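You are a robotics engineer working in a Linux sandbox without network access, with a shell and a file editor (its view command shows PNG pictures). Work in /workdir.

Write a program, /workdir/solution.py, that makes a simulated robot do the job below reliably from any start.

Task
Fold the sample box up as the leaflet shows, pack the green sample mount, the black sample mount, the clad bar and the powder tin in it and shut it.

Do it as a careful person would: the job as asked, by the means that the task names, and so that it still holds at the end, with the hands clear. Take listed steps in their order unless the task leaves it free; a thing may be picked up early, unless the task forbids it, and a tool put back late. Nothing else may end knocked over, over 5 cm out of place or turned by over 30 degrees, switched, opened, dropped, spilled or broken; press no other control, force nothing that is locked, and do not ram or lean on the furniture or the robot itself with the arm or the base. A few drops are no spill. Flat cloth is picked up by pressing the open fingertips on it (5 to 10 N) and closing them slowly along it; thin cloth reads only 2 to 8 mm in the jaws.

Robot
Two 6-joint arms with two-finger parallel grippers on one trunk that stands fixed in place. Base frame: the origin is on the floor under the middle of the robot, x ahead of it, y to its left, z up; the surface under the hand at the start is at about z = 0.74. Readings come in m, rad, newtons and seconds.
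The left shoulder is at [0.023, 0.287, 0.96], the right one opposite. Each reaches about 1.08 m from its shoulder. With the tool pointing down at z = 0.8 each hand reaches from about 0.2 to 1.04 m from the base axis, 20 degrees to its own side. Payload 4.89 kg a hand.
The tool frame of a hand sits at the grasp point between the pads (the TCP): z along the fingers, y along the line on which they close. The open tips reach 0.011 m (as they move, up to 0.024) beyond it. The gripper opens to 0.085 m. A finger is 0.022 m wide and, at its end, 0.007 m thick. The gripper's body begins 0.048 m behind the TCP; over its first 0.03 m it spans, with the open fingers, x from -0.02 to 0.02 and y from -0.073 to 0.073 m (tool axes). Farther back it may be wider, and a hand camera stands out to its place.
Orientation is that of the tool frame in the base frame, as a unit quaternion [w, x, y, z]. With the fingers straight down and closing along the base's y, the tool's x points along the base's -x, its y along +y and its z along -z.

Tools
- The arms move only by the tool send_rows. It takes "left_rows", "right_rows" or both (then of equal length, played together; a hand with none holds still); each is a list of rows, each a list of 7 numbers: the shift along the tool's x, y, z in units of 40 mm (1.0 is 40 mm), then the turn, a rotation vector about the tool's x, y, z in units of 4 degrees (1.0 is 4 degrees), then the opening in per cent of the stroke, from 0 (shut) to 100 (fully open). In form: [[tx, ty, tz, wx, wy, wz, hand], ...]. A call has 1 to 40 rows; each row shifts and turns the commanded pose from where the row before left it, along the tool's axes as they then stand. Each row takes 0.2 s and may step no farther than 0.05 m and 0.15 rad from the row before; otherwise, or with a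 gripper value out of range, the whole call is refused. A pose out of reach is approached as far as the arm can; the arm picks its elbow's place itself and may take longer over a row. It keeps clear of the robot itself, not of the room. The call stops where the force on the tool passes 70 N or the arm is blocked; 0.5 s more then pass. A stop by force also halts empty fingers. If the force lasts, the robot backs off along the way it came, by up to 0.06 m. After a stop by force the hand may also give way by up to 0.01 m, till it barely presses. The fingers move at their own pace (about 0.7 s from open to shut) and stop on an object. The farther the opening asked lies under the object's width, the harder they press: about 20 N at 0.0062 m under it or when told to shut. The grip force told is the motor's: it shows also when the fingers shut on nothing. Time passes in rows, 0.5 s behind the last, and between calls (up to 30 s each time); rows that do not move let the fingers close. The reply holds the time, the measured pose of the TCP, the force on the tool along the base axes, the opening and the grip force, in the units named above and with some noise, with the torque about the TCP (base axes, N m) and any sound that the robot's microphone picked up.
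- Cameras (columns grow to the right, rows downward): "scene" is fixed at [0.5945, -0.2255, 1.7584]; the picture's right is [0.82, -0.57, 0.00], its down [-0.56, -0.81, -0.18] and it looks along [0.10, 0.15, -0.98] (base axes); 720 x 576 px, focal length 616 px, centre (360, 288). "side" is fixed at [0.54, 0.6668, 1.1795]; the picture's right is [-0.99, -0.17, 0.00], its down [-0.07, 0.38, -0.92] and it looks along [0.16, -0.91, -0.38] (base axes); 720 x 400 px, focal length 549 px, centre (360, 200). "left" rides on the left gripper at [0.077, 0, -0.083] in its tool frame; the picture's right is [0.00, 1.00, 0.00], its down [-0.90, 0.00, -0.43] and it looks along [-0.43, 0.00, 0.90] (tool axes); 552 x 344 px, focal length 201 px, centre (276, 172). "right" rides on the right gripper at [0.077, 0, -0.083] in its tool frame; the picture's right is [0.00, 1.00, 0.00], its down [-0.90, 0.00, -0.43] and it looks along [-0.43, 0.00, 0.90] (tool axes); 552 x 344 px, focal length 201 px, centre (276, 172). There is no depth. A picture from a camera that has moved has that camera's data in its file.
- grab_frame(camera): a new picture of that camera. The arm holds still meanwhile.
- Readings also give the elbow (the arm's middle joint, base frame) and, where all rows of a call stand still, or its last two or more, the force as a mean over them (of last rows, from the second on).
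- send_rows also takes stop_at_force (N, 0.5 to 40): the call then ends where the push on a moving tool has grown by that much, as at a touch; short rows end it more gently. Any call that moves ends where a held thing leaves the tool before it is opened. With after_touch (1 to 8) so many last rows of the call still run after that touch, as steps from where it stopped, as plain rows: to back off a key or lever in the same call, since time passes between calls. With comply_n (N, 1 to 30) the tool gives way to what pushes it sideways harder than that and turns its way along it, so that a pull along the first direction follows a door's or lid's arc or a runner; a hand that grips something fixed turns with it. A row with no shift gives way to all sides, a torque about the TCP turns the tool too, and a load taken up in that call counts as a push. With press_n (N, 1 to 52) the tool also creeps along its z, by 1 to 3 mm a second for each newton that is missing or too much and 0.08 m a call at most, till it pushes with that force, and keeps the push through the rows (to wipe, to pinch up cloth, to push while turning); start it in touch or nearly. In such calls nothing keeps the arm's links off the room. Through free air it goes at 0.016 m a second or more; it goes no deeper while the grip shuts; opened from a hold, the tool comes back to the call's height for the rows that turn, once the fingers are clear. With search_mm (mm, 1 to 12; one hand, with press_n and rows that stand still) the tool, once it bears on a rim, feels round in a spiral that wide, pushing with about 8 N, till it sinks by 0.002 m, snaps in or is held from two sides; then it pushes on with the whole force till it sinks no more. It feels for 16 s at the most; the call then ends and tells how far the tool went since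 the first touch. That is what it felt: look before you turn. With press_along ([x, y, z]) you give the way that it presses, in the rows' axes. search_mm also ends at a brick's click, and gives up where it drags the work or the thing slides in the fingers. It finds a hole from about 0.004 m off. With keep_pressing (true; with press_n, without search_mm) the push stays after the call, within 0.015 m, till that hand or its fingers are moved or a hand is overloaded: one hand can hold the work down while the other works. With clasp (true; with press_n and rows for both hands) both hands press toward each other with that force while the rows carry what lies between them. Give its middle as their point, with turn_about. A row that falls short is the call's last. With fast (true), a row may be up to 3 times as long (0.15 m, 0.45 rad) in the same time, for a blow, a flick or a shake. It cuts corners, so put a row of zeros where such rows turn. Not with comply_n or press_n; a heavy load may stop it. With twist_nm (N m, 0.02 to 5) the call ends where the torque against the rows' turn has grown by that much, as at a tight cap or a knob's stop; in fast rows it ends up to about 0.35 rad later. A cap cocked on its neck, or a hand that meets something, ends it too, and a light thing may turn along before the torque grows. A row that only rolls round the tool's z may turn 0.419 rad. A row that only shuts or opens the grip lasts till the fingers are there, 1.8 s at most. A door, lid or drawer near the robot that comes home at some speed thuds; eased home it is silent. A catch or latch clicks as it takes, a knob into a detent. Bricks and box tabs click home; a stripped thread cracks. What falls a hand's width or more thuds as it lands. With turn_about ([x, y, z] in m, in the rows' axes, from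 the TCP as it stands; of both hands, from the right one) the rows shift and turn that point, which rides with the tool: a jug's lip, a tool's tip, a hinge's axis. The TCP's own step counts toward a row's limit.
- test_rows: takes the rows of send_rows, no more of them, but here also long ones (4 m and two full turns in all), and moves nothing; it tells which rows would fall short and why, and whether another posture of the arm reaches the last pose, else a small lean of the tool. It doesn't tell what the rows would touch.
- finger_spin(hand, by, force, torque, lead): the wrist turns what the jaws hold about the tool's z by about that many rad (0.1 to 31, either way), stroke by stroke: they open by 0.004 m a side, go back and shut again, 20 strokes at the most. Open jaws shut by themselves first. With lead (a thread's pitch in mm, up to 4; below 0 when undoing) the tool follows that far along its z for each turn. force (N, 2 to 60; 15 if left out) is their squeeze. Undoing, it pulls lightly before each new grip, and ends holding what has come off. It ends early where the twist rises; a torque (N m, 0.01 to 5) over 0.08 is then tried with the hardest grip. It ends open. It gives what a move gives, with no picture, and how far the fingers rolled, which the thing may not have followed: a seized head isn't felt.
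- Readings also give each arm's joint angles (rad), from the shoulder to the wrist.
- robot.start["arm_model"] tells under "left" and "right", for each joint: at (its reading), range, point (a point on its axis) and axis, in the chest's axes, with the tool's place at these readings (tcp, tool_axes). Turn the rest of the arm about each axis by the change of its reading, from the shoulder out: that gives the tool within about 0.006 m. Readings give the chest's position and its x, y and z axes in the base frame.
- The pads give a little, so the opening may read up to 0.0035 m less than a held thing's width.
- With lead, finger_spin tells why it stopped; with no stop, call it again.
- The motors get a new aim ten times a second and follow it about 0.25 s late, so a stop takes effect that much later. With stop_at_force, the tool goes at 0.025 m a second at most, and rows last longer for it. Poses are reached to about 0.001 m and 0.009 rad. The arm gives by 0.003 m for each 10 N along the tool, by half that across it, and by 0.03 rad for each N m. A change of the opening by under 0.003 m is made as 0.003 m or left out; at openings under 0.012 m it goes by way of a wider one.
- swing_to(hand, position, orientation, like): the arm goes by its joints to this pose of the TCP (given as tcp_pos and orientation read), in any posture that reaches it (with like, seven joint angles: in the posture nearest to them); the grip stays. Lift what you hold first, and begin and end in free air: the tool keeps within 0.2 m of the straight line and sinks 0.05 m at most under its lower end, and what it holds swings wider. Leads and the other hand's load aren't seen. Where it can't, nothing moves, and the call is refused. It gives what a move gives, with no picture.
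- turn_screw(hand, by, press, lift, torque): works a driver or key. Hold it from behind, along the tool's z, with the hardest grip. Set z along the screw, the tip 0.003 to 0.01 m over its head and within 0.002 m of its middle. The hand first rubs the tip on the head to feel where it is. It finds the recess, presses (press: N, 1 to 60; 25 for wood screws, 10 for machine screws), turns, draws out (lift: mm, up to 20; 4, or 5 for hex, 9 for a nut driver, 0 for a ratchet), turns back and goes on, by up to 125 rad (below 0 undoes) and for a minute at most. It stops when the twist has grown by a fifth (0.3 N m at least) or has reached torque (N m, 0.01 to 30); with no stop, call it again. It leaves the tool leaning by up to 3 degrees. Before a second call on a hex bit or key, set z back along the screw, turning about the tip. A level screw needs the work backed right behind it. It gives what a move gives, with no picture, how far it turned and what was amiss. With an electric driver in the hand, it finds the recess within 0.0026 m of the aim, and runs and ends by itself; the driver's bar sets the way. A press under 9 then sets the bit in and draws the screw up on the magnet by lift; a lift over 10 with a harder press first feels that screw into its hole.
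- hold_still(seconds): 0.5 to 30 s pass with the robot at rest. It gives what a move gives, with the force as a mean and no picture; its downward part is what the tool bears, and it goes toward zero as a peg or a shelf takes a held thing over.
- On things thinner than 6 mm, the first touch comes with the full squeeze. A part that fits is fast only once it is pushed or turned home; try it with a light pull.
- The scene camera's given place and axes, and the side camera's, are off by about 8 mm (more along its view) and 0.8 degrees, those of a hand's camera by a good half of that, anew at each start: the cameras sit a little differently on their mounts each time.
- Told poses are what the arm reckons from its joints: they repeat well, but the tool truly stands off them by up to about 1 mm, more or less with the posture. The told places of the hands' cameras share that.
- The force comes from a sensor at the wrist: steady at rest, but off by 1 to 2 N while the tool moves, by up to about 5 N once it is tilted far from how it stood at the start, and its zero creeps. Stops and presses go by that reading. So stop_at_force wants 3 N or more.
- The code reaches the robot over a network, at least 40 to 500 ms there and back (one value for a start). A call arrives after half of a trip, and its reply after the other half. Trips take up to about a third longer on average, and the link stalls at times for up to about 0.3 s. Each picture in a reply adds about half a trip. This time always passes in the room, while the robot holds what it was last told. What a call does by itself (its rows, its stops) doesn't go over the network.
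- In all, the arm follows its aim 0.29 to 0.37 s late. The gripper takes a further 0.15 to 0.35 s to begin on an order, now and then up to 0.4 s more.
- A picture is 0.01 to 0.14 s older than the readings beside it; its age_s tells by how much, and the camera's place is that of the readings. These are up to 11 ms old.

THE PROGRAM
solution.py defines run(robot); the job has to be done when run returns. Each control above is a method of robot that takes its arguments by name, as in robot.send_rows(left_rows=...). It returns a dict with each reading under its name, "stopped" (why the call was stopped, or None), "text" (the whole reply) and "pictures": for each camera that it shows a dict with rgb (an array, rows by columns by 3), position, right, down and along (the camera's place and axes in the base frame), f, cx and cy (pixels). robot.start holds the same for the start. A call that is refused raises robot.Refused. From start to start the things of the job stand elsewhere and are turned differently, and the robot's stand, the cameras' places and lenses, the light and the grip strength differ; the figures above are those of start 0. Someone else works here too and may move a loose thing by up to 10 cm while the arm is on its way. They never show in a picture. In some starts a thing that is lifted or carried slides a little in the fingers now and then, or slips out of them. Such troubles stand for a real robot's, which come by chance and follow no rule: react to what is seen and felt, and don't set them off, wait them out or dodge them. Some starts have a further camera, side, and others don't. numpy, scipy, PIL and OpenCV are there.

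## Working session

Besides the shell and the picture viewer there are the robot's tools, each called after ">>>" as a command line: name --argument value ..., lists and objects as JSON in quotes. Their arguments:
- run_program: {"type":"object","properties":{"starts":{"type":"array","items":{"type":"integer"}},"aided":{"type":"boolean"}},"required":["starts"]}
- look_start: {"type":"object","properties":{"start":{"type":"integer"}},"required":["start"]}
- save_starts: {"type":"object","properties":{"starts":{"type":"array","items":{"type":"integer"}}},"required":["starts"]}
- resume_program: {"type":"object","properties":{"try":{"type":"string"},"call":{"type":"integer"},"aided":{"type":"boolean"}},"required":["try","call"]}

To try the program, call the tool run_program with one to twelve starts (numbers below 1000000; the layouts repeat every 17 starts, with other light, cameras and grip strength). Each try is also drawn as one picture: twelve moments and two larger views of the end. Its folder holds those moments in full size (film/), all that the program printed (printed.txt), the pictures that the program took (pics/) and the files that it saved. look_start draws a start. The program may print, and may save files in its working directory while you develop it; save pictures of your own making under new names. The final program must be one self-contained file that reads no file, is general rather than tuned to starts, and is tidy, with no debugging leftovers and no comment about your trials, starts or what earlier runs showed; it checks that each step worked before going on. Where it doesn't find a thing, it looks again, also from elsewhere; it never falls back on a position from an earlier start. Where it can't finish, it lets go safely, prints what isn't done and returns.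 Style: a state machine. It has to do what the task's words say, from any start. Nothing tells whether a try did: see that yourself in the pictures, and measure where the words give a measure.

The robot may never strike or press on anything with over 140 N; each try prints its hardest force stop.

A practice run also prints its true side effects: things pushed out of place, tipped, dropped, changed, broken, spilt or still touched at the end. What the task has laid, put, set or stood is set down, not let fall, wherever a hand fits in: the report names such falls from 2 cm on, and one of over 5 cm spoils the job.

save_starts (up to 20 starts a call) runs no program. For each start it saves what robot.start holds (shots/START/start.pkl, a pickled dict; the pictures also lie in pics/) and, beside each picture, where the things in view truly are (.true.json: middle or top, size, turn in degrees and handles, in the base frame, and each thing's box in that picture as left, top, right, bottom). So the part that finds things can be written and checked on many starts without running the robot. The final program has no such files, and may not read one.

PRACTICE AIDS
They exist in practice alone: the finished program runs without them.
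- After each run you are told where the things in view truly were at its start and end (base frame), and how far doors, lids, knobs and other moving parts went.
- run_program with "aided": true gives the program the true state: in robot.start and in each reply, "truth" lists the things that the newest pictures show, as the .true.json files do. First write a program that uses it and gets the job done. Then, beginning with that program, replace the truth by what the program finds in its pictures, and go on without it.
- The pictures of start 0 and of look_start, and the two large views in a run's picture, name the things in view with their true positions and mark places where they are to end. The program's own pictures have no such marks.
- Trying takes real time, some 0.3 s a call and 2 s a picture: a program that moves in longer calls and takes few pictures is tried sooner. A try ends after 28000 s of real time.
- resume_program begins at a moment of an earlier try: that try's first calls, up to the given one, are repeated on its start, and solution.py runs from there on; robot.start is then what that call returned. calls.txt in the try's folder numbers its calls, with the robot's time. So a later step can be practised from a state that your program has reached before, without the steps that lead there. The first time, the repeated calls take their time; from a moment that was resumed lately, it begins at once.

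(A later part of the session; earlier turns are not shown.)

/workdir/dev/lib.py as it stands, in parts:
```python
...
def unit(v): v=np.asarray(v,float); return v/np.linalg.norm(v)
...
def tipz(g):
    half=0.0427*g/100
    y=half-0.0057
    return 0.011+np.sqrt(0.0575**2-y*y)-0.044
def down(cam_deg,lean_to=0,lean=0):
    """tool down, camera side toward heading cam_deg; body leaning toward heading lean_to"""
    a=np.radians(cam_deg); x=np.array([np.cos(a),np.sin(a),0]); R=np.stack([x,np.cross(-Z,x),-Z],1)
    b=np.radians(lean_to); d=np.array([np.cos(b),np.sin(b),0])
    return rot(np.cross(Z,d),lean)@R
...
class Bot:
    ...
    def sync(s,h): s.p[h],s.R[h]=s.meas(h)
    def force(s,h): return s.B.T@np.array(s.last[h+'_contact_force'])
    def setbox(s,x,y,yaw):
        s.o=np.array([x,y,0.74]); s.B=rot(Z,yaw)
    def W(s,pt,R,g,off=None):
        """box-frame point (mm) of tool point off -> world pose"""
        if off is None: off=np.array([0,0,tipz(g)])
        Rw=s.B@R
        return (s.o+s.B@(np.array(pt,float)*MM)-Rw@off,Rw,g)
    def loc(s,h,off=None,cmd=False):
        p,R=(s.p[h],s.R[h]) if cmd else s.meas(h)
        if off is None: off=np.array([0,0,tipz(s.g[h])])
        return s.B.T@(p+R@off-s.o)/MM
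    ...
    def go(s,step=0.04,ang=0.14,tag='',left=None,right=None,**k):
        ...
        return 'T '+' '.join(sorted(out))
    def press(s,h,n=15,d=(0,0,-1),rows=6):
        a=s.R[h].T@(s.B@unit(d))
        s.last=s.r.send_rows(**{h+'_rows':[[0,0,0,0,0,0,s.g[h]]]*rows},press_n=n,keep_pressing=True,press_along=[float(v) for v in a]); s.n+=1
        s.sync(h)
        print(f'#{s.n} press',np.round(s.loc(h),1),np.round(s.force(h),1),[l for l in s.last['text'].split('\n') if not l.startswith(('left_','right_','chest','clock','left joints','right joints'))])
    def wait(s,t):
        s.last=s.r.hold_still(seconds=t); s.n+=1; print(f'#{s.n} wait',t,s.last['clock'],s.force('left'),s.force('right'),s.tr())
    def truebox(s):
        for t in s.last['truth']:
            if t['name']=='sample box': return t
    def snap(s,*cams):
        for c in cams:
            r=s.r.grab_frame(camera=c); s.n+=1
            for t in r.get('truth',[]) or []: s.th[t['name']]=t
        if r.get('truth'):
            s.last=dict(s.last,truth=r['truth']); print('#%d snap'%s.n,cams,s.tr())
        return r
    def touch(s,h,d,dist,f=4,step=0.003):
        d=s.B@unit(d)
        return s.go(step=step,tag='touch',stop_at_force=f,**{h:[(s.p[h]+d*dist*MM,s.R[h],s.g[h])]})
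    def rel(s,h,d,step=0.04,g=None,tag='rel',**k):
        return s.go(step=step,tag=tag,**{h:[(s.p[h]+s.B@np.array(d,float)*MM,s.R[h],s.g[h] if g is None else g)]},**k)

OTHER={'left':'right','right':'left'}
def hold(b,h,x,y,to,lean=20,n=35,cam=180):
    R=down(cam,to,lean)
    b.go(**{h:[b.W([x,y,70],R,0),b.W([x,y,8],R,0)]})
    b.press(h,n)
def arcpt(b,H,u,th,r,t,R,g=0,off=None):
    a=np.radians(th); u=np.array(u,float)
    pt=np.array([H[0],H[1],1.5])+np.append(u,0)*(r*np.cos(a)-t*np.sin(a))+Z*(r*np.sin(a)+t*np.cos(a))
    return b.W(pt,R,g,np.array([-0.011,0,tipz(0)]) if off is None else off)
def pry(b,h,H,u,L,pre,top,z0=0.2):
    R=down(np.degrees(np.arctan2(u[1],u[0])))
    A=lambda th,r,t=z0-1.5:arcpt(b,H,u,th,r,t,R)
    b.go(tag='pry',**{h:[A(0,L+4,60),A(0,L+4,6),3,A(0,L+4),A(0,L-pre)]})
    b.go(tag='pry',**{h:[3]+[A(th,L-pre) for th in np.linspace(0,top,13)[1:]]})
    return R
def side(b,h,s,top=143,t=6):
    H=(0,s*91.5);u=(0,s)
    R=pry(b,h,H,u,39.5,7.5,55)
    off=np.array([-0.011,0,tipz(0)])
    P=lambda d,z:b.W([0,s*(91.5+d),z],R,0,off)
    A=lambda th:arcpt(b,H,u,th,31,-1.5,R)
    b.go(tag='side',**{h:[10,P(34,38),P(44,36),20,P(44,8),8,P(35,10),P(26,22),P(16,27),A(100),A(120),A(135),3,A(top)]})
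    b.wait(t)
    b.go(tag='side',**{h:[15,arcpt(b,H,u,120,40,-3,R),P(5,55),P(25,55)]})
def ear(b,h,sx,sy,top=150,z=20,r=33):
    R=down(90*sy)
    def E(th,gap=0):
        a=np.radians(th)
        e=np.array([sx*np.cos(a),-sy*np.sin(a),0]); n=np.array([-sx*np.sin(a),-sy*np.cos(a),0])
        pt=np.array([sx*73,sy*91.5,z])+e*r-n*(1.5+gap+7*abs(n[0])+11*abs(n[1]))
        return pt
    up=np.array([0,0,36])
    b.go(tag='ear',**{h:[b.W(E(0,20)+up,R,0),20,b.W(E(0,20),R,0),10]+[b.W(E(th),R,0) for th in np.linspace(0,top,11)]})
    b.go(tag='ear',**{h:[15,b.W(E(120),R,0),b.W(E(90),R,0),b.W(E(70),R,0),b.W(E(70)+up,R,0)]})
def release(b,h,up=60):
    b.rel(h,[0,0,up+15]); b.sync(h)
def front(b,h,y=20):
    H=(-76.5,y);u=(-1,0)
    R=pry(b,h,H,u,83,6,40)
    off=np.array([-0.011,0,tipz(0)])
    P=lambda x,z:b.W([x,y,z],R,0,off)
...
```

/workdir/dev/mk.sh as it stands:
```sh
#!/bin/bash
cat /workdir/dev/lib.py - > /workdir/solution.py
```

```bash
cd /workdir; sed -e 's/| l F [^|]*|//' runs/013_start8/printed.txt | cut -c1-170
```

```text
#1 snap ('scene',) T [1. 1. 1.] -77 0 rs:23
#2 side  r tip [   0.5 -102.5   32.3] e [ 0.6 -1.  -0.2] 0.5 F [ 0.4 -5.6 -0.5] o 0.0 T [1. 1. 1.] -77 0 rs:91
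#3 REST  r tip [   0.2 -140.7   27. ] e [ 0.3 -0.1 -0. ] 0.2 F [-0.7 -0.7  0.9] o 0.0 T [1. 1. 1.] -77 0 rs:44
#4 again  r tip [   0.  -102.4   32. ] e [ 0.1 -0.9 -0.5] 0.5 F [-0.5 -4.9  0.1] o 0.0 T [ 1. -0.  1.] -77 0 rs:91
#5 wait 20 51.9 [-3.7103  5.6039 33.7   ] [ 0.1556 -4.558   0.3   ] T [ 1. -0.  1.] -77 0 rs:92
#6 REST  r tip [  -0.4 -140.    27.1] e [-0.3  0.5  0.1] 0.2 F [0.5 0.2 0.5] o 0.0 T [ 1. -0.  1.] -77 0 rs:53
#7 to 130  r tip [  0.5 -84.4  25.7] e [ 0.5 -0.5 -0.5] 0.4 F [-0.3 -7.1  1.9] o 0.0 T [ 1. -0.  1.] -77 0 rs:128
#8 REST 130 0  r tip [  -0.3 -122.6   29.5] e [-0.2 -0.  -0.5] 0.2 F [-0.6  0.1  0.7] o 0.0 T [ 1. -0.  1.] -77 0 rs:65
#9 to 130  r tip [  0.3 -83.9  26.3] e [ 0.3 -0.   0.1] 0.4 F [-0.7 -4.3  1.9] o 0.0 T [ 1. -0.  1.] -77 0 rs:128
#10 REST 130 0  r tip [  -0.1 -122.3   29.7] e [-0.   0.2 -0.3] 0.2 F [-0.3 -0.3  1. ] o 0.0 T [ 1. -0.  1.] -77 0 rs:68
#11 to 130  r tip [  0.4 -84.2  26.6] e [ 0.5 -0.3  0.4] 0.4 F [-0.6 -5.3  1.6] o 0.0 T [ 2. -0.  1.] -77 0 rs:128
#12 wait 4 68.2 [-3.0008  5.1279 33.4   ] [-0.715  -4.7633  1.8   ] T [ 2. -0.  1.] -77 0 rs:128
#13 REST 130 4  r tip [  -0.2 -122.2   29.7] e [-0.1  0.3 -0.3] 0.2 F [-0.5  0.1  0.8] o 0.0 T [ 2. -0.  1.] -77 0 rs:74
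#14 to 130  r tip [  0.2 -84.3  26.2] e [ 0.3 -0.4 -0. ] 0.5 F [-0.5 -4.6  1.1] o 0.0 T [ 2. -0.  1.] -77 0 rs:128
#15 wait 10 82.7 [-2.7036  4.6466 33.3   ] [-0.1364 -4.489   1.2   ] T [ 2. -0.  1.] -77 0 rs:128
#16 REST 130 10  r tip [   0.2 -122.3   29.8] e [ 0.3  0.3 -0.2] 0.2 F [-0.  -0.9  0.8] o 0.0 T [ 2. -0.  1.] -77 0 rs:76
#17 to 130  r tip [  0.3 -84.   26.6] e [ 0.4 -0.1  0.4] 0.5 F [-0.  -4.1  1.3] o 0.0 T [ 2. -0.  1.] -77 0 rs:128
#18 wait 25 112.3 [-1.7764  4.2219 33.3   ] [ 0.3396 -3.7795  1.2   ] T [ 2. -0.  1.] -77 0 rs:128
#19 REST 130 25  r tip [   0.1 -122.4   29.6] e [ 0.2  0.2 -0.4] 0.2 F [0.3 0.  1.1] o 0.0 T [ 2. -0.  1.] -77 0 rs:76
#20 to 148  r tip [  0.3 -80.2  21.8] e [ 0.3 -2.9  2.6] 0.7 F [ -0.9 -10.2   7.6] o 0.0 T [ 2. -0.  1.] -77 0 rbe:-8 rfe:-8 rs:139
#21 REST 148 0  r tip [  -0.1 -122.3   30. ] e [-0.   0.2 -0. ] 0.3 F [-0.6 -0.1  0.3] o 0.0 T [ 2. -0.  1.] -77 0 rbe:0 rfe:0 rs:79
#22 to 148  r tip [  0.3 -80.1  21.7] e [ 0.3 -2.8  2.5] 0.7 F [ -1.4 -10.3   8.9] o 0.0 T [ 2. -0.  1.] -77 0 rbe:-8 rfe:-8 rs:139
#23 REST 148 0  r tip [  -0.3 -122.2   29.4] e [-0.2  0.4 -0.6] 0.2 F [ 0.6 -0.2  1.2] o 0.0 T [ 2. -0.  1.] -77 0 rbe:0 rfe:0 rs:80
#24 to 148  r tip [  0.2 -80.2  21.7] e [ 0.2 -2.9  2.5] 0.7 F [ -0.9 -10.5   6.6] o 0.0 T [ 2. -0.  1.] -77 0 rbe:-8 rfe:-8 rs:139
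#25 wait 4 129.4 [-1.5588  4.2732 34.9   ] [-0.255  -8.4685  4.9   ] T [ 2. -0.  1.] -77 0 rbe:-16 rfe:-16 rs:141
#26 REST 148 4  r tip [  -0.2 -122.2   29.9] e [-0.1  0.3 -0.1] 0.2 F [0.  0.  1.1] o 0.0 T [ 2. -0.  1.] -77 0 rbe:-4 rfe:-4 rs:83
#27 to 148  r tip [  0.2 -79.9  21.4] e [ 0.3 -2.6  2.2] 0.7 F [-1.  -9.1  5.8] o 0.0 T [ 2. -0.  1.] -77 0 rbe:-11 rfe:-11 rs:140
#28 wait 10 144.3 [-0.8828  4.5244 34.7   ] [-0.3346 -7.9359  4.6   ] T [ 2. -0.  1.] -77 0 rbe:-17 rfe:-17 rs:141
#29 REST 148 10  r tip [  -0.1 -122.6   30.2] e [0.  0.  0.2] 0.2 F [0.4 0.4 0.2] o 0.0 T [ 2. -0.  1.] -77 0 rbe:-6 rfe:-6 rs:84
#30 to 148  r tip [  0.2 -79.3  21.3] e [ 0.3 -2.1  2.1] 0.6 F [-1.1 -8.5  6.7] o 0.0 T [ 2. -0.  1.] -77 0 rbe:-13 rfe:-13 rs:141
#31 wait 25 174.3 [-0.3732  4.5067 34.6   ] [ 0.0158 -6.8884  5.7   ] T [2. 1. 1.] -77 0 rbe:-18 rfe:-18 rs:142
#32 REST 148 25  r tip [  -0.4 -122.3   30.3] e [-0.3  0.3  0.3] 0.2 F [-0.3 -0.3  0.5] o 0.0 T [2. 1. 1.] -77 0 rbe:-6 rfe:-6 rs:84
#33 snap ('scene',) T [2. 1. 1.] -77 0 rbe:-6 rfe:-6 rs:84
```

```bash
cd /workdir; python3 - <<'E'
s=open('dev/lib.py').read()
s=s[:s.index("OTHER={")]
s+='''OTHER={'left':'right','right':'left'}
LEAD=np.array([-0.011,0,tipz(0)])
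def hold(b,h,x,y,cam,lean=12,n=45,to=None,z=70):
    R=down(cam,cam if to is None else to,lean)
    b.go(**{h:[b.W([x,y,z],R,0),b.W([x,y,9],R,0)]})
    b.press(h,n)
def release(b,h,up=60):
    b.rel(h,[0,0,up+15]); b.sync(h)
class Flap:
    def __init__(s,b,H,u,R=None,off=LEAD,g=0):
        s.b=b; s.H=np.array([H[0],H[1],0.]); s.u=np.array([u[0],u[1],0.]); s.off=off; s.g=g
        s.R=down(np.degrees(np.arctan2(u[1],u[0]))) if R is None else R
    def P(s,d,z,g=None): return s.b.W(s.H+s.u*d+Z*z,s.R,s.g if g is None else g,s.off)
    def A(s,th,r,t=-1.5):
        a=np.radians(th); return s.P(r*np.cos(a)-t*np.sin(a),1.5+r*np.sin(a)+t*np.cos(a))
def pry(b,h,F,L,top,n=15,z0=0.0,still=6):
    b.go(tag='at',**{h:[F.P(L+5,60),F.P(L+5,6),3,F.P(L+5,z0),F.P(L+1,z0)]})
    al=[float(v) for v in b.R[h].T@(b.B@-F.u)]
    k=int(np.ceil(np.radians(top)*L/2.5))
    b.go(tag='pry',press_n=n,press_along=al,**{h:[F.P(L+1,z0)]*still+[F.A(th,L+1,z0-1.5) for th in np.linspace(0,top,k+1)[1:]]})
    b.sync(h)
def overfold(b,h,F,L,top=152,t=7):
    r=L-8.5; a=np.radians(top)
    zt=1.5+L*np.sin(a)-1.5*np.cos(a)
    b.go(tag='out',**{h:[10,F.P(L+6,0.75*L)]})
    b.go(tag='up',**{h:[10,F.P(L+6,5),6,F.P(L-5,7),F.A(35,r),F.A(55,r),F.A(75,r),F.A(95,r)]})
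    b.go(tag='over',**{h:[5,F.A(110,r),F.A(125,r+2),F.A(138,r+5),3,F.P(-L-2,zt+1),F.P(-L-2,zt-2)]})
    b.wait(t/2)
    dz=zt-b.loc(h)[2]
    b.rel(h,[0,0,dz*1.3])
    b.wait(t/2)
    b.go(tag='rest',**{h:[10,F.A(135,L-3),F.A(115,L-4),F.A(95,L-5),F.A(75,L-4),F.P(18,L+18)]})
def side(b,h,s,top=152):
    F=Flap(b,(0,s*91.5),(0,s))
    pry(b,h,F,39.5,42)
    overfold(b,h,F,39.5,top)
def ear(b,h,sx,sy,top=160,z=20,r=33,t=5):
    R=down(90*sy)
    def E(th,gap=0):
        a=np.radians(th)
        e=np.array([sx*np.cos(a),-sy*np.sin(a),0]); n=np.array([-sx*np.sin(a),-sy*np.cos(a),0])
        pt=np.array([sx*73,sy*91.5,z])+e*r-n*(1.5+gap+7*abs(n[0])+11*abs(n[1]))
        return pt
    up=np.array([0,0,40])
    b.go(tag='ear',**{h:[b.W(E(-35,12)+up,R,0),20,b.W(E(-35,12),R,0),10]+[b.W(E(th),R,0) for th in np.linspace(-30,top,14)]})
    b.wait(t)
    b.go(tag='ear',**{h:[15,b.W(E(130),R,0),b.W(E(100),R,0),b.W(E(70),R,0),b.W(E(70)+up,R,0)]})
def rebox(b):
    b.snap('scene')
    T=b.last['truth']; t=b.truebox()
    b.setbox(t['centre'][0],t['centre'][1],13.3 if abs(t['yaw']+77)<0.6 else t['yaw']+90)
'''
open('dev/lib.py','w').write(s)
E
dev/mk.sh <<'E'
def run(robot):
    b=Bot(robot); b.setbox(0.570,-0.135,13.3)
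    b.go(left=[b.W([0,45,150],down(90),0)],right=[b.W([0,-135,150],down(-90),0)])
    hold(b,'left',0,45,90)
    side(b,'right',-1)
    release(b,'left'); b.go(left=[b.W([0,150,80],down(90),0)]); rebox(b)
    hold(b,'right',0,-45,-90)
    side(b,'left',1)
    rebox(b)
    ear(b,'left',1,1); ear(b,'left',-1,1)
    release(b,'right'); b.go(right=[b.W([0,-150,80],down(-90),0)]); rebox(b)
    hold(b,'left',0,45,90)
    ear(b,'right',1,-1); ear(b,'right',-1,-1)
    b.snap('scene','left','right')
E
```

```text
(no output)
```

>>> run_program --starts '[8]' --aided true

```text
start 8: the program ran to its end; ended at 146 s after 47 calls; force stops 0; side effects: lab box is still touched; picture: runs/014_start8/film.png
truly, at the start (base frame, m): sample box middle [0.57, -0.135, 0.741], turned -77.0 degrees; green sample mount middle [0.594, 0.137, 0.75], turned -100.0 degrees; sample box inside top [0.572, -0.135, 0.743], turned -77.0 degrees; black sample mount middle [0.541, 0.054, 0.75], turned -107.0 degrees; clad bar middle [0.534, -0.432, 0.749], turned -110.0 degrees; powder tin middle [0.74, -0.37, 0.752], turned -47.0 degrees; outer cone middle [0.63, 0.315, 0.876], turned -90.0 degrees; sample box right front ear middle [0.501, -0.265, 0.741], turned to 0.0 degrees (shut 90.0, open 0.0); union nut middle [0.63, 0.315, 0.839], turned -90.0 degrees; sample box inner wall middle [0.432, -0.167, 0.741], turned to 0.0 degrees (shut 90.0, open 0.0); sample box right side middle [0.596, -0.243, 0.741], turned to 0.0 degrees (shut 90.0, open 0.0); sample box wall top middle [0.454, -0.162, 0.741], turned to 0.0 degrees (shut 90.0, open 0.0); sample box front wall middle [0.476, -0.157, 0.741], turned to -0.0 degrees (shut 90.0, open 0.0); sample box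 left side middle [0.545, -0.027, 0.741], turned to 0.0 degrees (shut 90.0, open 0.0); sample box left back ear middle [0.638, -0.005, 0.741], turned to 0.0 degrees (shut 90.0, open 0.0); scrap tray middle [0.71, 0.16, 0.752], turned -90.0 degrees
truly, at the end (base frame, m): sample box middle [0.577, -0.138, 0.741], turned -77.0 degrees; green sample mount middle [0.594, 0.137, 0.75], turned -100.0 degrees; sample box inside top [0.579, -0.137, 0.743], turned -77.0 degrees; black sample mount middle [0.541, 0.054, 0.75], turned -107.0 degrees; clad bar middle [0.534, -0.432, 0.749], turned -110.0 degrees; powder tin middle [0.74, -0.37, 0.752], turned -47.0 degrees; sample box left side middle [0.556, -0.046, 0.761], turned to 84.1 degrees (shut 90.0, open 0.0); sample box right front ear middle [0.522, -0.222, 0.763], turned to 90.6 degrees (shut 90.0, open 0.0); sample box left front ear middle [0.49, -0.086, 0.763], turned to 90.1 degrees (shut 90.0, open 0.0); sample box left back ear middle [0.631, -0.052, 0.763], turned to 93.0 degrees (shut 90.0, open 0.0); sample box front wall middle [0.483, -0.159, 0.742], turned to 0.0 degrees (shut 90.0, open 0.0); sample box wall top middle [0.461, -0.164, 0.742], turned to -0.0 degrees (shut 90.0, open 0.0); sample box back wall middle [0.671, -0.116, 0.741], turned to 0.2 degrees (shut 90.0, open 0.0); sample box inner wall middle [0.439, -0.169, 0.742], turned to -0.0 degrees (shut 90.0, open 0.0); sample box right side middle [0.598, -0.229, 0.761], turned to 83.8 degrees (shut 90.0, open 0.0); sample box right back ear middle [0.664, -0.191, 0.763], turned to 91.7 degrees (shut 90.0, open 0.0)
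truly, parts that move: sample box right front ear turns from 90 (shut) to 0 (open) degrees: 0 at the start, -45.4 to 155 on the way, 90.6 at the end; sample box inner wall turns from 90 (shut) to 0 (open) degrees: 0 at the start, 0 to 0 on the way, -0 at the end; sample box right side turns from 90 (shut) to 0 (open) degrees: 0 at the start, 0 to 150.6 on the way, 83.8 at the end; sample box wall top turns from 90 (shut) to 0 (open) degrees: 0 at the start, 0 to 0 on the way, -0 at the end; sample box front wall turns from 90 (shut) to 0 (open) degrees: -0 at the start, -0 to 0.1 on the way, 0 at the end; sample box left side turns from 90 (shut) to 0 (open) degrees: 0 at the start, 0 to 150.4 on the way, 84.1 at the end; sample box left back ear turns from 90 (shut) to 0 (open) degrees: 0 at the start, -44.6 to 158.8 on the way, 93 at the end; sample box right back ear turns from 90 (shut) to 0 (open) degrees: 0 at the start, -45.3 to 155.9 on the way, 91.7 at the end
0.  1.] -77 0 lbe:158 lfe:-21 ls:84 rbe:-21 rfe:-21 rs:89
#29 wait 5 88.5 [ 0.5379 -0.3327  0.2   ] [-4.8554 -5.3259 43.6   ] T [ 1. -0.  1.] -77 0 lbe:158 lfe:-21 ls:84 rbe:-21 rfe:-21 rs:89
#30 ear | l tip [96.2 64.5 59.9] e [ 0.7 -0.1 -0.1] 0.4 F [-0.2  0.3 -0.7] o 0.0 | r F [-4.6 -5.5 43.6] T [ 1. -0.  1.] -77 0 lbe:93 ls:83 rbe:-21 rfe:-21 rs:89
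#31 ear | l tip [-46.6  65.7  19.4] e [ 0.2 -1.1 -0.6] 0.2 F [-0.8 -0.5  0.1] o 0.0 | r F [-4.1 -4.9 43. ] T [ 1. -0.  1.] -77 0 lbe:93 lfe:153 ls:84 rbe:-21 rfe:-21 rs:89
#32 wait 5 103.1 [-0.5043 -0.3946  0.    ] [-3.8982 -4.3191 43.4   ] T [ 1. -0.  1.] -77 0 lbe:93 lfe:153 ls:84 rbe:-21 rfe:-21 rs:89
#33 ear | l tip [-94.5  63.9  58.9] e [ 0.8 -0.7 -1.1] 0.4 F [-0.4  0.2 -0.3] o 0.0 | r F [-3.7 -4.7 43. ] T [ 1. -0.  1.] -77 0 lbe:93 lfe:90 ls:84 rbe:-21 rfe:-21 rs:89
#34 rel | l F [-0.3  0.3 -0.3] | r tip [ -3.1 -43.   60.1] e [ -0.7  -0.7 -18.9] 0.4 F [ 0.8 -0.4  1.4] o 0.0 T [ 1. -0.  1.] -77 0 lbe:93 lfe:90 ls:84 rbe:-21 rfe:-21 rs:89
#35  | l F [-0.1  0.2 -0.2] | r tip [  -0.1 -150.3   80.5] e [-0.1 -0.4  0.5] 0.3 F [-0.1 -0.4  1.1] o 0.0 T [ 1. -0.  1.] -77 0 lbe:93 lfe:90 ls:84 rbe:-21 rfe:-21 rs:89
#36 snap ('scene',) T [ 1. -0.  1.] -77 0 lbe:93 lfe:90 ls:84 rbe:-21 rfe:-21 rs:89
#37  | l tip [ 0.5 44.6  7.9] e [ 0.4 -0.5 -1.1] 0.3 F [ 0.6 -0.1 -0.1] o 0.0 | r F [ 0.2 -0.4  1.5] T [0. 0. 1.] -77 0 lbe:93 lfe:90 ls:84 rbe:-21 rfe:-21 rs:89
#38 press [ 0.5 44.4  4.3] [-8.2  8.6 44.8] []
#39 ear | l F [-7.4  8.  44.5] | r tip [ 47.5 -67.   19.8] e [ 0.7 -0.1 -0.2] 0.1 F [-0.2 -0.1  1.4] o 0.0 T [ 1. -0.  1.] -77 0 lbe:93 lfe:90 ls:84 rbe:155 rfe:-21 rs:83
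#40 wait 5 126.8 [-6.7095  6.8266 44.1   ] [-0.092  -0.3893  1.3   ] T [ 1. -0.  1.] -77 0 lbe:93 lfe:90 ls:84 rbe:155 rfe:-21 rs:83
#41 ear | l F [-6.2  6.5 43.8] | r tip [ 95.7 -64.2  59.7] e [ 0.3  0.3 -0.3] 0.0 F [-0.3 -0.3  1.3] o 0.0 T [ 1. -0.  1.] -77 0 lbe:93 lfe:90 ls:84 rbe:91 rs:83
#42 ear | l F [-5.2  6.4 43.9] | r tip [-46.7 -66.4  20.3] e [0.2 0.4 0.3] 0.1 F [-0.8 -0.   0.7] o 0.0 T [ 2. -0.  1.] -77 0 lbe:93 lfe:90 ls:84 rbe:91 rfe:155 rs:84
#43 wait 5 141.4 [-4.7755  5.4446 43.5   ] [-0.7042  0.0637  0.8   ] T [ 2. -1.  1.] -77 0 lbe:93 lfe:90 ls:84 rbe:91 rfe:154 rs:84
#44 ear | l F [-4.5  5.4 43.5] | r tip [-95.  -63.7  59.3] e [ 0.4  0.9 -0.7] 0.1 F [ 0.3 -0.5 -0.1] o 0.0 T [ 2. -1.  1.] -77 0 lbe:93 lfe:90 ls:84 rbe:91 rfe:90 rs:83
#47 snap ('scene', 'left', 'right') T [ 2. -1.  1.] -77 0 lbe:93 lfe:90 ls:84 rbe:91 rfe:90 rs:83
```

```bash
cd /workdir; cut -c1-200 runs/014_start8/printed.txt | head -36
```

```text
#1  | l tip [  0.1  45.2 149.2] e [ 0.1  0.2 -0.8] 0.2 F [-0.2  0.5  0.3] o 0.0 | r tip [   0.4 -134.6  149.7] e [ 0.3  0.4 -0.3] 0.4 F [-1.1 -1.   0.8] o 0.0 T [0. 0. 1.] -77 0
#2  | l tip [ 0.3 44.5  9.3] e [ 0.3 -0.5  0.3] 0.2 F [-0.3  0.1 -0.1] o 0.0 | r F [-1.3 -0.5  1.4] T [0. 0. 1.] -77 0
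#3 press [ 0.5 44.2  4.6] [-7.9  5.7 44.1] []
#4 at | l F [-7.6  5.3 43.8] | r tip [   0.3 -142.7   -0. ] e [ 0.2  0.2 -0. ] 0.4 F [-0.4 -0.2  1.1] o 0.0 T [0. 0. 1.] -77 0
#5 pry | l F [-7.5  5.1 43.8] | r tip [   0.5 -126.7   27.5] e [ 0.5  6.9 -0. ] 0.1 F [ 0.6 -0.1  1.5] o 0.0 T [0. 0. 1.] -77 0 rs:7
#6 out | l F [-7.1  5.2 43.9] | r tip [  -0.3 -147.4   29.4] e [-0.3  0.5 -0.2] 0.1 F [-0.6 -0.2  1.4] o 0.0 T [ 1. -0.  1.] -77 0 rs:7
#7 up | l F [-5.9  5.1 43. ] | r tip [  -0.2 -102.5   39.5] e [-0.3 -1.2  7. ] 0.2 F [-5.4 -4.6 18.4] o 0.0 T [ 1. -0.  1.] -77 0 rs:89
#8 over | l F [-6.1  4.9 43.5] | r tip [  0.9 -62.5  24.4] e [ 0.8 -1.4  5. ] 0.5 F [-1.4 -5.1 12.7] o 0.0 T [ 1. -0.  1.] -77 0 rbe:-22 rfe:-22 rs:145
#9 wait 3.5 29.2 [-6.1504  4.8448 43.3   ] [-0.2496 -3.2292 10.7   ] T [ 1. -0.  1.] -77 0 rbe:-30 rfe:-30 rs:147
#10 rel | l F [-5.9  4.6 43.4] | r tip [  0.9 -61.3  22.4] e [ 0.8 -0.3  5.2] 0.2 F [-2.5 -1.1 13.4] o 0.0 T [ 1. -0.  1.] -77 0 rbe:-35 rfe:-35 rs:148
#11 wait 3.5 34.7 [-5.0162  5.296  43.1   ] [-1.4421  0.8547 10.6   ] T [ 1. -0.  1.] -77 0 rbe:-45 rfe:-45 rs:150
#12 rest | l F [-5.3  5.7 43.5] | r tip [   0.  -120.9   57.2] e [-0.  -0.4 -0.3] 0.2 F [ 0.4 -0.3  0.3] o 0.0 T [ 1. -0.  1.] -77 0 rbe:-21 rfe:-21 rs:89
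#13 rel | l tip [ 0.3 44.6 57.9] e [ -0.1   0.3 -21.7] 0.3 F [ 0.2 -0.6 -0.8] o 0.0 | r F [-0.5 -0.6  1.1] T [ 1. -0.  1.] -77 0 rbe:-21 rfe:-21 rs:89
#14  | l tip [ -0.1 150.   80.7] e [-0.2  0.1  0.7] 0.2 F [-0.6 -0.2 -0.7] o 0.0 | r F [-0.3 -0.   1.9] T [ 1. -0.  1.] -77 0 rbe:-21 rfe:-21 rs:89
#15 snap ('scene',) T [ 1. -0.  1.] -77 0 rbe:-21 rfe:-21 rs:89
#16  | l F [-0.3 -0.4 -0.2] | r tip [  0.2 -45.4   9.3] e [ 0.2 -0.4  0.3] 0.2 F [-0.1 -0.9  0.8] o 0.0 T [0. 0. 1.] -77 0 rbe:-21 rfe:-21 rs:89
#17 press [  0.  -45.2   4. ] [-11.    1.6  43.4] []
#18 at | l tip [  0.2 142.6   0.2] e [ 0.1 -0.4  0.2] 0.3 F [0.1 0.4 0.1] o 0.0 | r F [-10.4   1.3  43.2] T [0. 0. 1.] -77 0 rbe:-21 rfe:-21 rs:89
#19 pry | l tip [  0.2 128.2  28.4] e [ 0.3 -5.4  0.9] 0.2 F [-0.1  0.1 -0.4] o 0.0 | r F [-8.1 -1.  42.7] T [ 1. -1.  1.] -77 0 ls:8 rbe:-21 rfe:-21 rs:89
#20 out | l tip [ -0.3 147.8  29.2] e [-0.2 -0.2 -0.4] 0.2 F [ 0.1 -0.4 -0.3] o 0.0 | r F [-8.1 -1.2 42.6] T [ 1. -1.  1.] -77 0 ls:8 rbe:-21 rfe:-21 rs:89
#21 up | l tip [  0.3 101.9  31.9] e [ 0.1  0.5 -0.6] 0.5 F [-0.4  4.5  1.7] o 0.0 | r F [-7.5 -3.4 44.4] T [ 1. -2.  1.] -77 0 ls:90 rbe:-21 rfe:-21 rs:89
#22 over | l tip [ 1.4 61.  24.1] e [ 1.3 -0.1  4.7] 0.4 F [-1.5  5.7 11. ] o 0.0 | r F [-6.5 -3.8 43.7] T [ 2. -3.  1.] -77 0 lbe:-25 lfe:-25 ls:145 rbe:-21 rfe:-21 rs:89
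#23 wait 3.5 67.4 [-1.0899  3.6486  9.    ] [-5.9984 -3.2061 43.7   ] T [ 2. -3.  1.] -77 0 lbe:-30 lfe:-30 ls:147 rbe:-21 rfe:-21 rs:89
#24 rel | l tip [ 1.5 59.8 22.5] e [ 1.3 -1.2  5.7] 0.4 F [-1.4  2.3 11.2] o 0.0 | r F [-5.8 -3.3 43.5] T [ 2. -3.  1.] -77 0 lbe:-35 lfe:-35 ls:148 rbe:-21 rfe:-21 rs:89
#25 wait 3.5 72.9 [ 0.2229 -0.361   9.6   ] [-5.4428 -3.0291 43.6   ] T [ 2. -3.  1.] -77 0 lbe:-44 lfe:-44 ls:150 rbe:-21 rfe:-21 rs:89
#26 rest | l tip [  0.  120.8  57.4] e [-0.1  0.3 -0.1] 0.4 F [-0.2 -0.3 -0.3] o 0.0 | r F [-5.3 -2.9 43.9] T [ 2. -3.  1.] -77 0 lbe:-21 lfe:-21 ls:89 rbe:-21 rfe:-21 rs:89
#27 snap ('scene',) T [ 2. -3.  1.] -77 0 lbe:-21 lfe:-21 ls:89 rbe:-21 rfe:-21 rs:89
#28 ear | l tip [47.1 66.8 19.4] e [ 0.1 -0.  -0.6] 0.3 F [ 0.3 -0.4 -0.2] o 0.0 | r F [-5.2 -6.1 43.7] T [ 1. -0.  1.] -77 0 lbe:158 lfe:-21 ls:84 rbe:-21 rfe:-21 rs:89
#29 wait 5 88.5 [ 0.5379 -0.3327  0.2   ] [-4.8554 -5.3259 43.6   ] T [ 1. -0.  1.] -77 0 lbe:158 lfe:-21 ls:84 rbe:-21 rfe:-21 rs:89
#30 ear | l tip [96.2 64.5 59.9] e [ 0.7 -0.1 -0.1] 0.4 F [-0.2  0.3 -0.7] o 0.0 | r F [-4.6 -5.5 43.6] T [ 1. -0.  1.] -77 0 lbe:93 ls:83 rbe:-21 rfe:-21 rs:89
#31 ear | l tip [-46.6  65.7  19.4] e [ 0.2 -1.1 -0.6] 0.2 F [-0.8 -0.5  0.1] o 0.0 | r F [-4.1 -4.9 43. ] T [ 1. -0.  1.] -77 0 lbe:93 lfe:153 ls:84 rbe:-21 rfe:-21 rs:89
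#32 wait 5 103.1 [-0.5043 -0.3946  0.    ] [-3.8982 -4.3191 43.4   ] T [ 1. -0.  1.] -77 0 lbe:93 lfe:153 ls:84 rbe:-21 rfe:-21 rs:89
#33 ear | l tip [-94.5  63.9  58.9] e [ 0.8 -0.7 -1.1] 0.4 F [-0.4  0.2 -0.3] o 0.0 | r F [-3.7 -4.7 43. ] T [ 1. -0.  1.] -77 0 lbe:93 lfe:90 ls:84 rbe:-21 rfe:-21 rs:89
#34 rel | l F [-0.3  0.3 -0.3] | r tip [ -3.1 -43.   60.1] e [ -0.7  -0.7 -18.9] 0.4 F [ 0.8 -0.4  1.4] o 0.0 T [ 1. -0.  1.] -77 0 lbe:93 lfe:90 ls:84 rbe:-21 rfe:-21 rs:89
#35  | l F [-0.1  0.2 -0.2] | r tip [  -0.1 -150.3   80.5] e [-0.1 -0.4  0.5] 0.3 F [-0.1 -0.4  1.1] o 0.0 T [ 1. -0.  1.] -77 0 lbe:93 lfe:90 ls:84 rbe:-21 rfe:-21 rs:89
#36 snap ('scene',) T [ 1. -0.  1.] -77 0 lbe:93 lfe:90 ls:84 rbe:-21 rfe:-21 rs:89
```

```bash
cd /workdir; python3 - <<'E'
s=open('dev/lib.py').read()
s=s.replace('''    def press(s,h,n=15,d=(0,0,-1),rows=6):
        a=s.R[h].T@(s.B@unit(d))
        s.last=s.r.send_rows(**{h+'_rows':[[0,0,0,0,0,0,s.g[h]]]*rows},''','''    def press(s,h,n=15,d=(0,0,-1),rows=6,shift=(0,0,0)):
        a=s.R[h].T@(s.B@unit(d)); sh=[float(v) for v in s.R[h].T@(s.B@np.array(shift,float))/40]
        s.last=s.r.send_rows(**{h+'_rows':[sh+[0,0,0,s.g[h]]]+[[0,0,0,0,0,0,s.g[h]]]*(rows-1)},''')
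s=s.replace('''    b.press(h,n)
def release''','''    b.press(h,n)
    f=b.force(h)
    if fix: b.press(h,n,shift=(f[0]/2.5,f[1]/2.5,0))
def release''').replace("to=None,z=70):","to=None,z=70,fix=True):")
s+='''
def nudge(b,h,s,top=97):
    F=Flap(b,(0,s*91.5),(0,s))
    b.go(tag='nudge',**{h:[F.P(16,60),15,F.P(16,30),4,F.A(top,30)]})
    b.go(tag='nudge',**{h:[10,F.P(16,30),F.P(16,60)]})
def edge(b,h,F,L,z0=0.2):
    b.go(tag='at',**{h:[F.P(L+5,60),F.P(L+5,6),3,F.P(L+5,z0)]})
    b.touch(h,-F.u,10,4)
    d=(b.loc(h,F.off)-F.H)@F.u
    F.H=F.H+F.u*(d-L); print('edge',d-L)
'''
open('dev/lib.py','w').write(s)
E
dev/mk.sh <<'E'
def run(robot):
    b=Bot(robot); b.setbox(0.5773,-0.1378,13.3)
    nudge(b,'right',-1)
    release(b,'left')
    hold(b,'right',0,-45,-90)
    nudge(b,'left',1)
    release(b,'right'); b.go(right=[b.W([-160,-40,80],down(-90),0)])
    rebox(b)
    hold(b,'left',35,45,90,n=50)
    h='right'; g=60; half=0.0427*g/100
    R=down(-90); sg=np.sign((R.T@X)[1])
    off=np.array([0,sg*(half+0.007),tipz(g)])
    F=Flap(b,(-76.5,-5),(-1,0),R,off,g)
    edge(b,h,F,83)
    b.go(tag='pre',right=[3,F.P(83-5,0.2)])
    for th in (5,10,15,20,25,30):
        b.go(tag='pry',right=[3,F.A(th,77,-1.3)])
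    b.snap('right','left')
E
```

```text
(no output)
```

>>> resume_program --try "014_start8" --call 45 --aided true

```text
start 8: the program ran to its end; ended at 190 s after 25 calls; force stops 0; side effects: lab box is still touched; picture: runs/015_start8/film.png
truly, at the start (base frame, m): sample box middle [0.57, -0.135, 0.741], turned -77.0 degrees; green sample mount middle [0.594, 0.137, 0.75], turned -100.0 degrees; sample box inside top [0.572, -0.135, 0.743], turned -77.0 degrees; black sample mount middle [0.541, 0.054, 0.75], turned -107.0 degrees; clad bar middle [0.534, -0.432, 0.749], turned -110.0 degrees; powder tin middle [0.74, -0.37, 0.752], turned -47.0 degrees; outer cone middle [0.63, 0.315, 0.876], turned -90.0 degrees; sample box right front ear middle [0.501, -0.265, 0.741], turned to 0.0 degrees (shut 90.0, open 0.0); union nut middle [0.63, 0.315, 0.839], turned -90.0 degrees; sample box inner wall middle [0.432, -0.167, 0.741], turned to 0.0 degrees (shut 90.0, open 0.0); sample box right side middle [0.596, -0.243, 0.741], turned to 0.0 degrees (shut 90.0, open 0.0); sample box wall top middle [0.454, -0.162, 0.741], turned to 0.0 degrees (shut 90.0, open 0.0); sample box front wall middle [0.476, -0.157, 0.741], turned to -0.0 degrees (shut 90.0, open 0.0); sample box left side middle [0.545, -0.027, 0.741], turned to 0.0 degrees (shut 90.0, open 0.0); sample box left back ear middle [0.638, -0.005, 0.741], turned to 0.0 degrees (shut 90.0, open 0.0); scrap tray middle [0.71, 0.16, 0.752], turned -90.0 degrees
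truly, at the end (base frame, m): sample box middle [0.577, -0.138, 0.741], turned -77.0 degrees; green sample mount middle [0.594, 0.137, 0.75], turned -100.0 degrees; sample box inside top [0.579, -0.137, 0.743], turned -77.0 degrees; black sample mount middle [0.541, 0.054, 0.75], turned -107.0 degrees; clad bar middle [0.534, -0.432, 0.749], turned -110.0 degrees; powder tin middle [0.74, -0.37, 0.752], turned -47.0 degrees; sample box left back ear middle [0.632, -0.054, 0.761], turned to 93.0 degrees (shut 90.0, open 0.0); sample box left side middle [0.557, -0.048, 0.761], turned to 89.4 degrees (shut 90.0, open 0.0); sample box inner wall middle [0.439, -0.169, 0.742], turned to -0.0 degrees (shut 90.0, open 0.0); sample box wall top middle [0.461, -0.164, 0.742], turned to -0.1 degrees (shut 90.0, open 0.0); sample box back wall middle [0.671, -0.116, 0.741], turned to 0.4 degrees (shut 90.0, open 0.0); sample box front wall middle [0.483, -0.159, 0.742], turned to -0.0 degrees (shut 90.0, open 0.0); sample box left front ear middle [0.491, -0.088, 0.761], turned to 90.1 degrees (shut 90.0, open 0.0); sample box right front ear middle [0.521, -0.22, 0.761], turned to 90.5 degrees (shut 90.0, open 0.0); sample box right back ear middle [0.663, -0.189, 0.761], turned to 91.7 degrees (shut 90.0, open 0.0); sample box right side middle [0.598, -0.227, 0.761], turned to 89.4 degrees (shut 90.0, open 0.0)
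truly, parts that move: sample box right front ear turns from 90 (shut) to 0 (open) degrees: 0 at the start, -45.4 to 155 on the way, 90.5 at the end; sample box inner wall turns from 90 (shut) to 0 (open) degrees: 0 at the start, 0 to 0 on the way, -0 at the end; sample box right side turns from 90 (shut) to 0 (open) degrees: 0 at the start, 0 to 150.6 on the way, 89.4 at the end; sample box wall top turns from 90 (shut) to 0 (open) degrees: 0 at the start, -0.1 to 0 on the way, -0.1 at the end; sample box front wall turns from 90 (shut) to 0 (open) degrees: -0 at the start, -0 to 0.1 on the way, -0 at the end; sample box left side turns from 90 (shut) to 0 (open) degrees: 0 at the start, 0 to 150.4 on the way, 89.4 at the end; sample box left back ear turns from 90 (shut) to 0 (open) degrees: 0 at the start, -44.6 to 158.8 on the way, 93 at the end; sample box right back ear turns from 90 (shut) to 0 (open) degrees: 0 at the start, -45.3 to 155.9 on the way, 91.7 at the end
] -77 0 lbe:93 lfe:90 ls:92 rbe:91 rfe:90 rs:89
#8 nudge | l tip [  0.6 118.9  60.1] e [0.6 0.5 0.1] 0.2 F [-0.  -0.1 -0.2] o 0.0 | r F [ 0.3  0.  46.1] T [-0. -0.  1.] -77 0 lbe:93 lfe:90 ls:89 rbe:91 rfe:90 rs:89
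#9 rel | l F [-0.7 -0.2 -0.4] | r tip [ -2.6 -45.   60.1] e [ -3.1   0.1 -19.1] 1.1 F [ 0.7 -0.7  0.2] o 0.0 T [-0. -0.  1.] -77 0 lbe:93 lfe:90 ls:89 rbe:91 rfe:90 rs:89
#10  | l F [-0.1  0.  -0.2] | r tip [-159.6  -39.6   80.7] e [0.3 0.3 0.7] 0.4 F [0.2 0.1 0.3] o 0.0 T [-0. -0.  1.] -77 0 lbe:93 lfe:90 ls:89 rfe:90 rs:89
#11 snap ('scene',) T [-0. -0.  1.] -77 0 lbe:93 lfe:90 ls:89 rfe:90 rs:89
#12  | l tip [35.  45.   9.5] e [-0.   0.1  0.5] 0.2 F [ 0.3 -0.4 -0.2] o 0.0 | r F [0.6 0.2 0.5] T [0. 0. 1.] -77 0 lbe:93 lfe:90 ls:89 rbe:91 rfe:90 rs:89
#13 press [35.3 45.1  4.1] [-10.    8.9  50. ] []
#14 press [35.4 45.1  4.3] [ 0.5 -0.  51.5] []
#15 at | l F [ 0.4 -0.4 51.7] | r tip [-196.5   -4.1    1.5] e [0.6 0.8 1.3] 0.3 F [-0.3 -0.7  0.6] o 51.2 T [0. 0. 1.] -77 0 lbe:93 lfe:90 ls:89 rbe:91 rfe:90 rs:89
#16 touch | l F [ 0.4 -0.3 51.1] | r tip [-187.4   -4.5    2.3] e [-0.3  0.4  2.1] 0.3 F [-1.9 -0.2  2.9] o 51.5 T [0. 0. 1.] -77 0 lbe:93 lfe:90 ls:89 rbe:91 rfe:90 rs:89
edge -4.746056453647384
#17 pre | l F [ 0.5 -0.  51.2] | r tip [-182.6   -4.     2.3] e [-0.3  0.9  2.1] 0.3 F [-1.3 -0.4  2.5] o 51.5 T [0. 0. 1.] -77 0 lbe:93 lfe:90 ls:89 rbe:91 rfe:90 rs:89
#18 pry | l F [ 0.3  0.  51.3] | r tip [-180.9   -4.2    8.2] e [0.3 0.7 1.2] 0.3 F [-0.5 -0.1  1.6] o 51.5 T [0. 0. 1.] -77 0 lbe:93 lfe:90 ls:89 rbe:91 rfe:90 rs:89
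#19 pry | l F [ 0.3 -0.2 51.2] | r tip [-180.    -4.1   13.9] e [0.4 0.8 0.3] 0.3 F [-0.4 -1.2  0.7] o 51.5 T [0. 0. 1.] -77 0 lbe:93 lfe:90 ls:89 rbe:91 rfe:90 rs:89
#20 pry | l F [ 0.3 -0.2 51.2] | r tip [-179.2   -4.4   21.2] e [-0.2  0.5  1. ] 0.3 F [-0.7  0.3  1. ] o 51.5 T [0. 0. 1.] -77 0 lbe:93 lfe:90 ls:89 rbe:91 rfe:90 rs:89
#21 pry | l F [ 0.5 -0.  51.3] | r tip [-177.1   -4.1   27.5] e [0.1 0.8 0.8] 0.3 F [-0.4 -0.9  0.7] o 51.5 T [0. 0. 1.] -77 0 lbe:93 lfe:90 ls:89 rbe:91 rfe:90 rs:89
#22 pry | l F [ 0.5 -0.  51.1] | r tip [-174.9   -4.6   33.6] e [-0.2  0.3  0.7] 0.3 F [-0.3  0.2  0.8] o 51.5 T [0. 0. 1.] -77 0 lbe:93 lfe:90 ls:89 rbe:91 rfe:90 rs:89
#23 pry | l F [ 0.4 -0.1 51.3] | r tip [-171.5   -5.    39.7] e [ 0.2 -0.1  0.8] 0.3 F [ 0.1 -0.2  0.8] o 51.5 T [0. 0. 1.] -77 0 lbe:93 lfe:90 ls:89 rbe:91 rfe:90 rs:89
#25 snap ('right', 'left') T [0. 0. 1.] -77 0 lbe:93 lfe:90 ls:89 rbe:91 rfe:90 rs:89
```

```bash
cd /workdir; sed -n 56,61p runs/015_start8/calls.txt; dev/mk.sh <<'E'
def run(robot):
    b=Bot(robot); b.setbox(0.577,-0.138,13.3)
    h='right'
    F=Flap(b,(-76.5,0),(-1,0))
    edge(b,h,F,83)
    b.go(tag='pre',right=[3,F.P(83-6,0.2)])
    b.go(tag='pry',right=[3]+[F.A(th,77,-1.3) for th in (5,10,15,20)])
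    b.go(tag='pry',right=[3]+[F.A(th,76,-1.3) for th in (25,30)])
    b.go(tag='out',right=[10,F.P(88,38),20,F.P(88,10)])
    P=lambda x,z:F.P(-76.5-x,z)
    for x,z in [(-150,14),(-145,28),(-135,40),(-120,50),(-105,58),(-90,63),(-78,65),(-66,65),(-54,63),(-42,59),(-32,53),(-26,46),(-24,40),(-24,34),(-24,28),(-26,22),(-28,17)]:
        b.go(tag='roll',right=[5,P(x,z)])
    b.wait(5)
    b.snap('left')
    b.go(tag='up',right=[10,P(-24,45),P(-50,70),P(-100,85)])
    b.snap('left')
E
```

```text
56 167.0 s grab_frame
57 169.9 s send_rows
58 172.1 s send_rows
59 174.2 s send_rows
60 176.4 s send_rows
61 178.2 s send_rows
```

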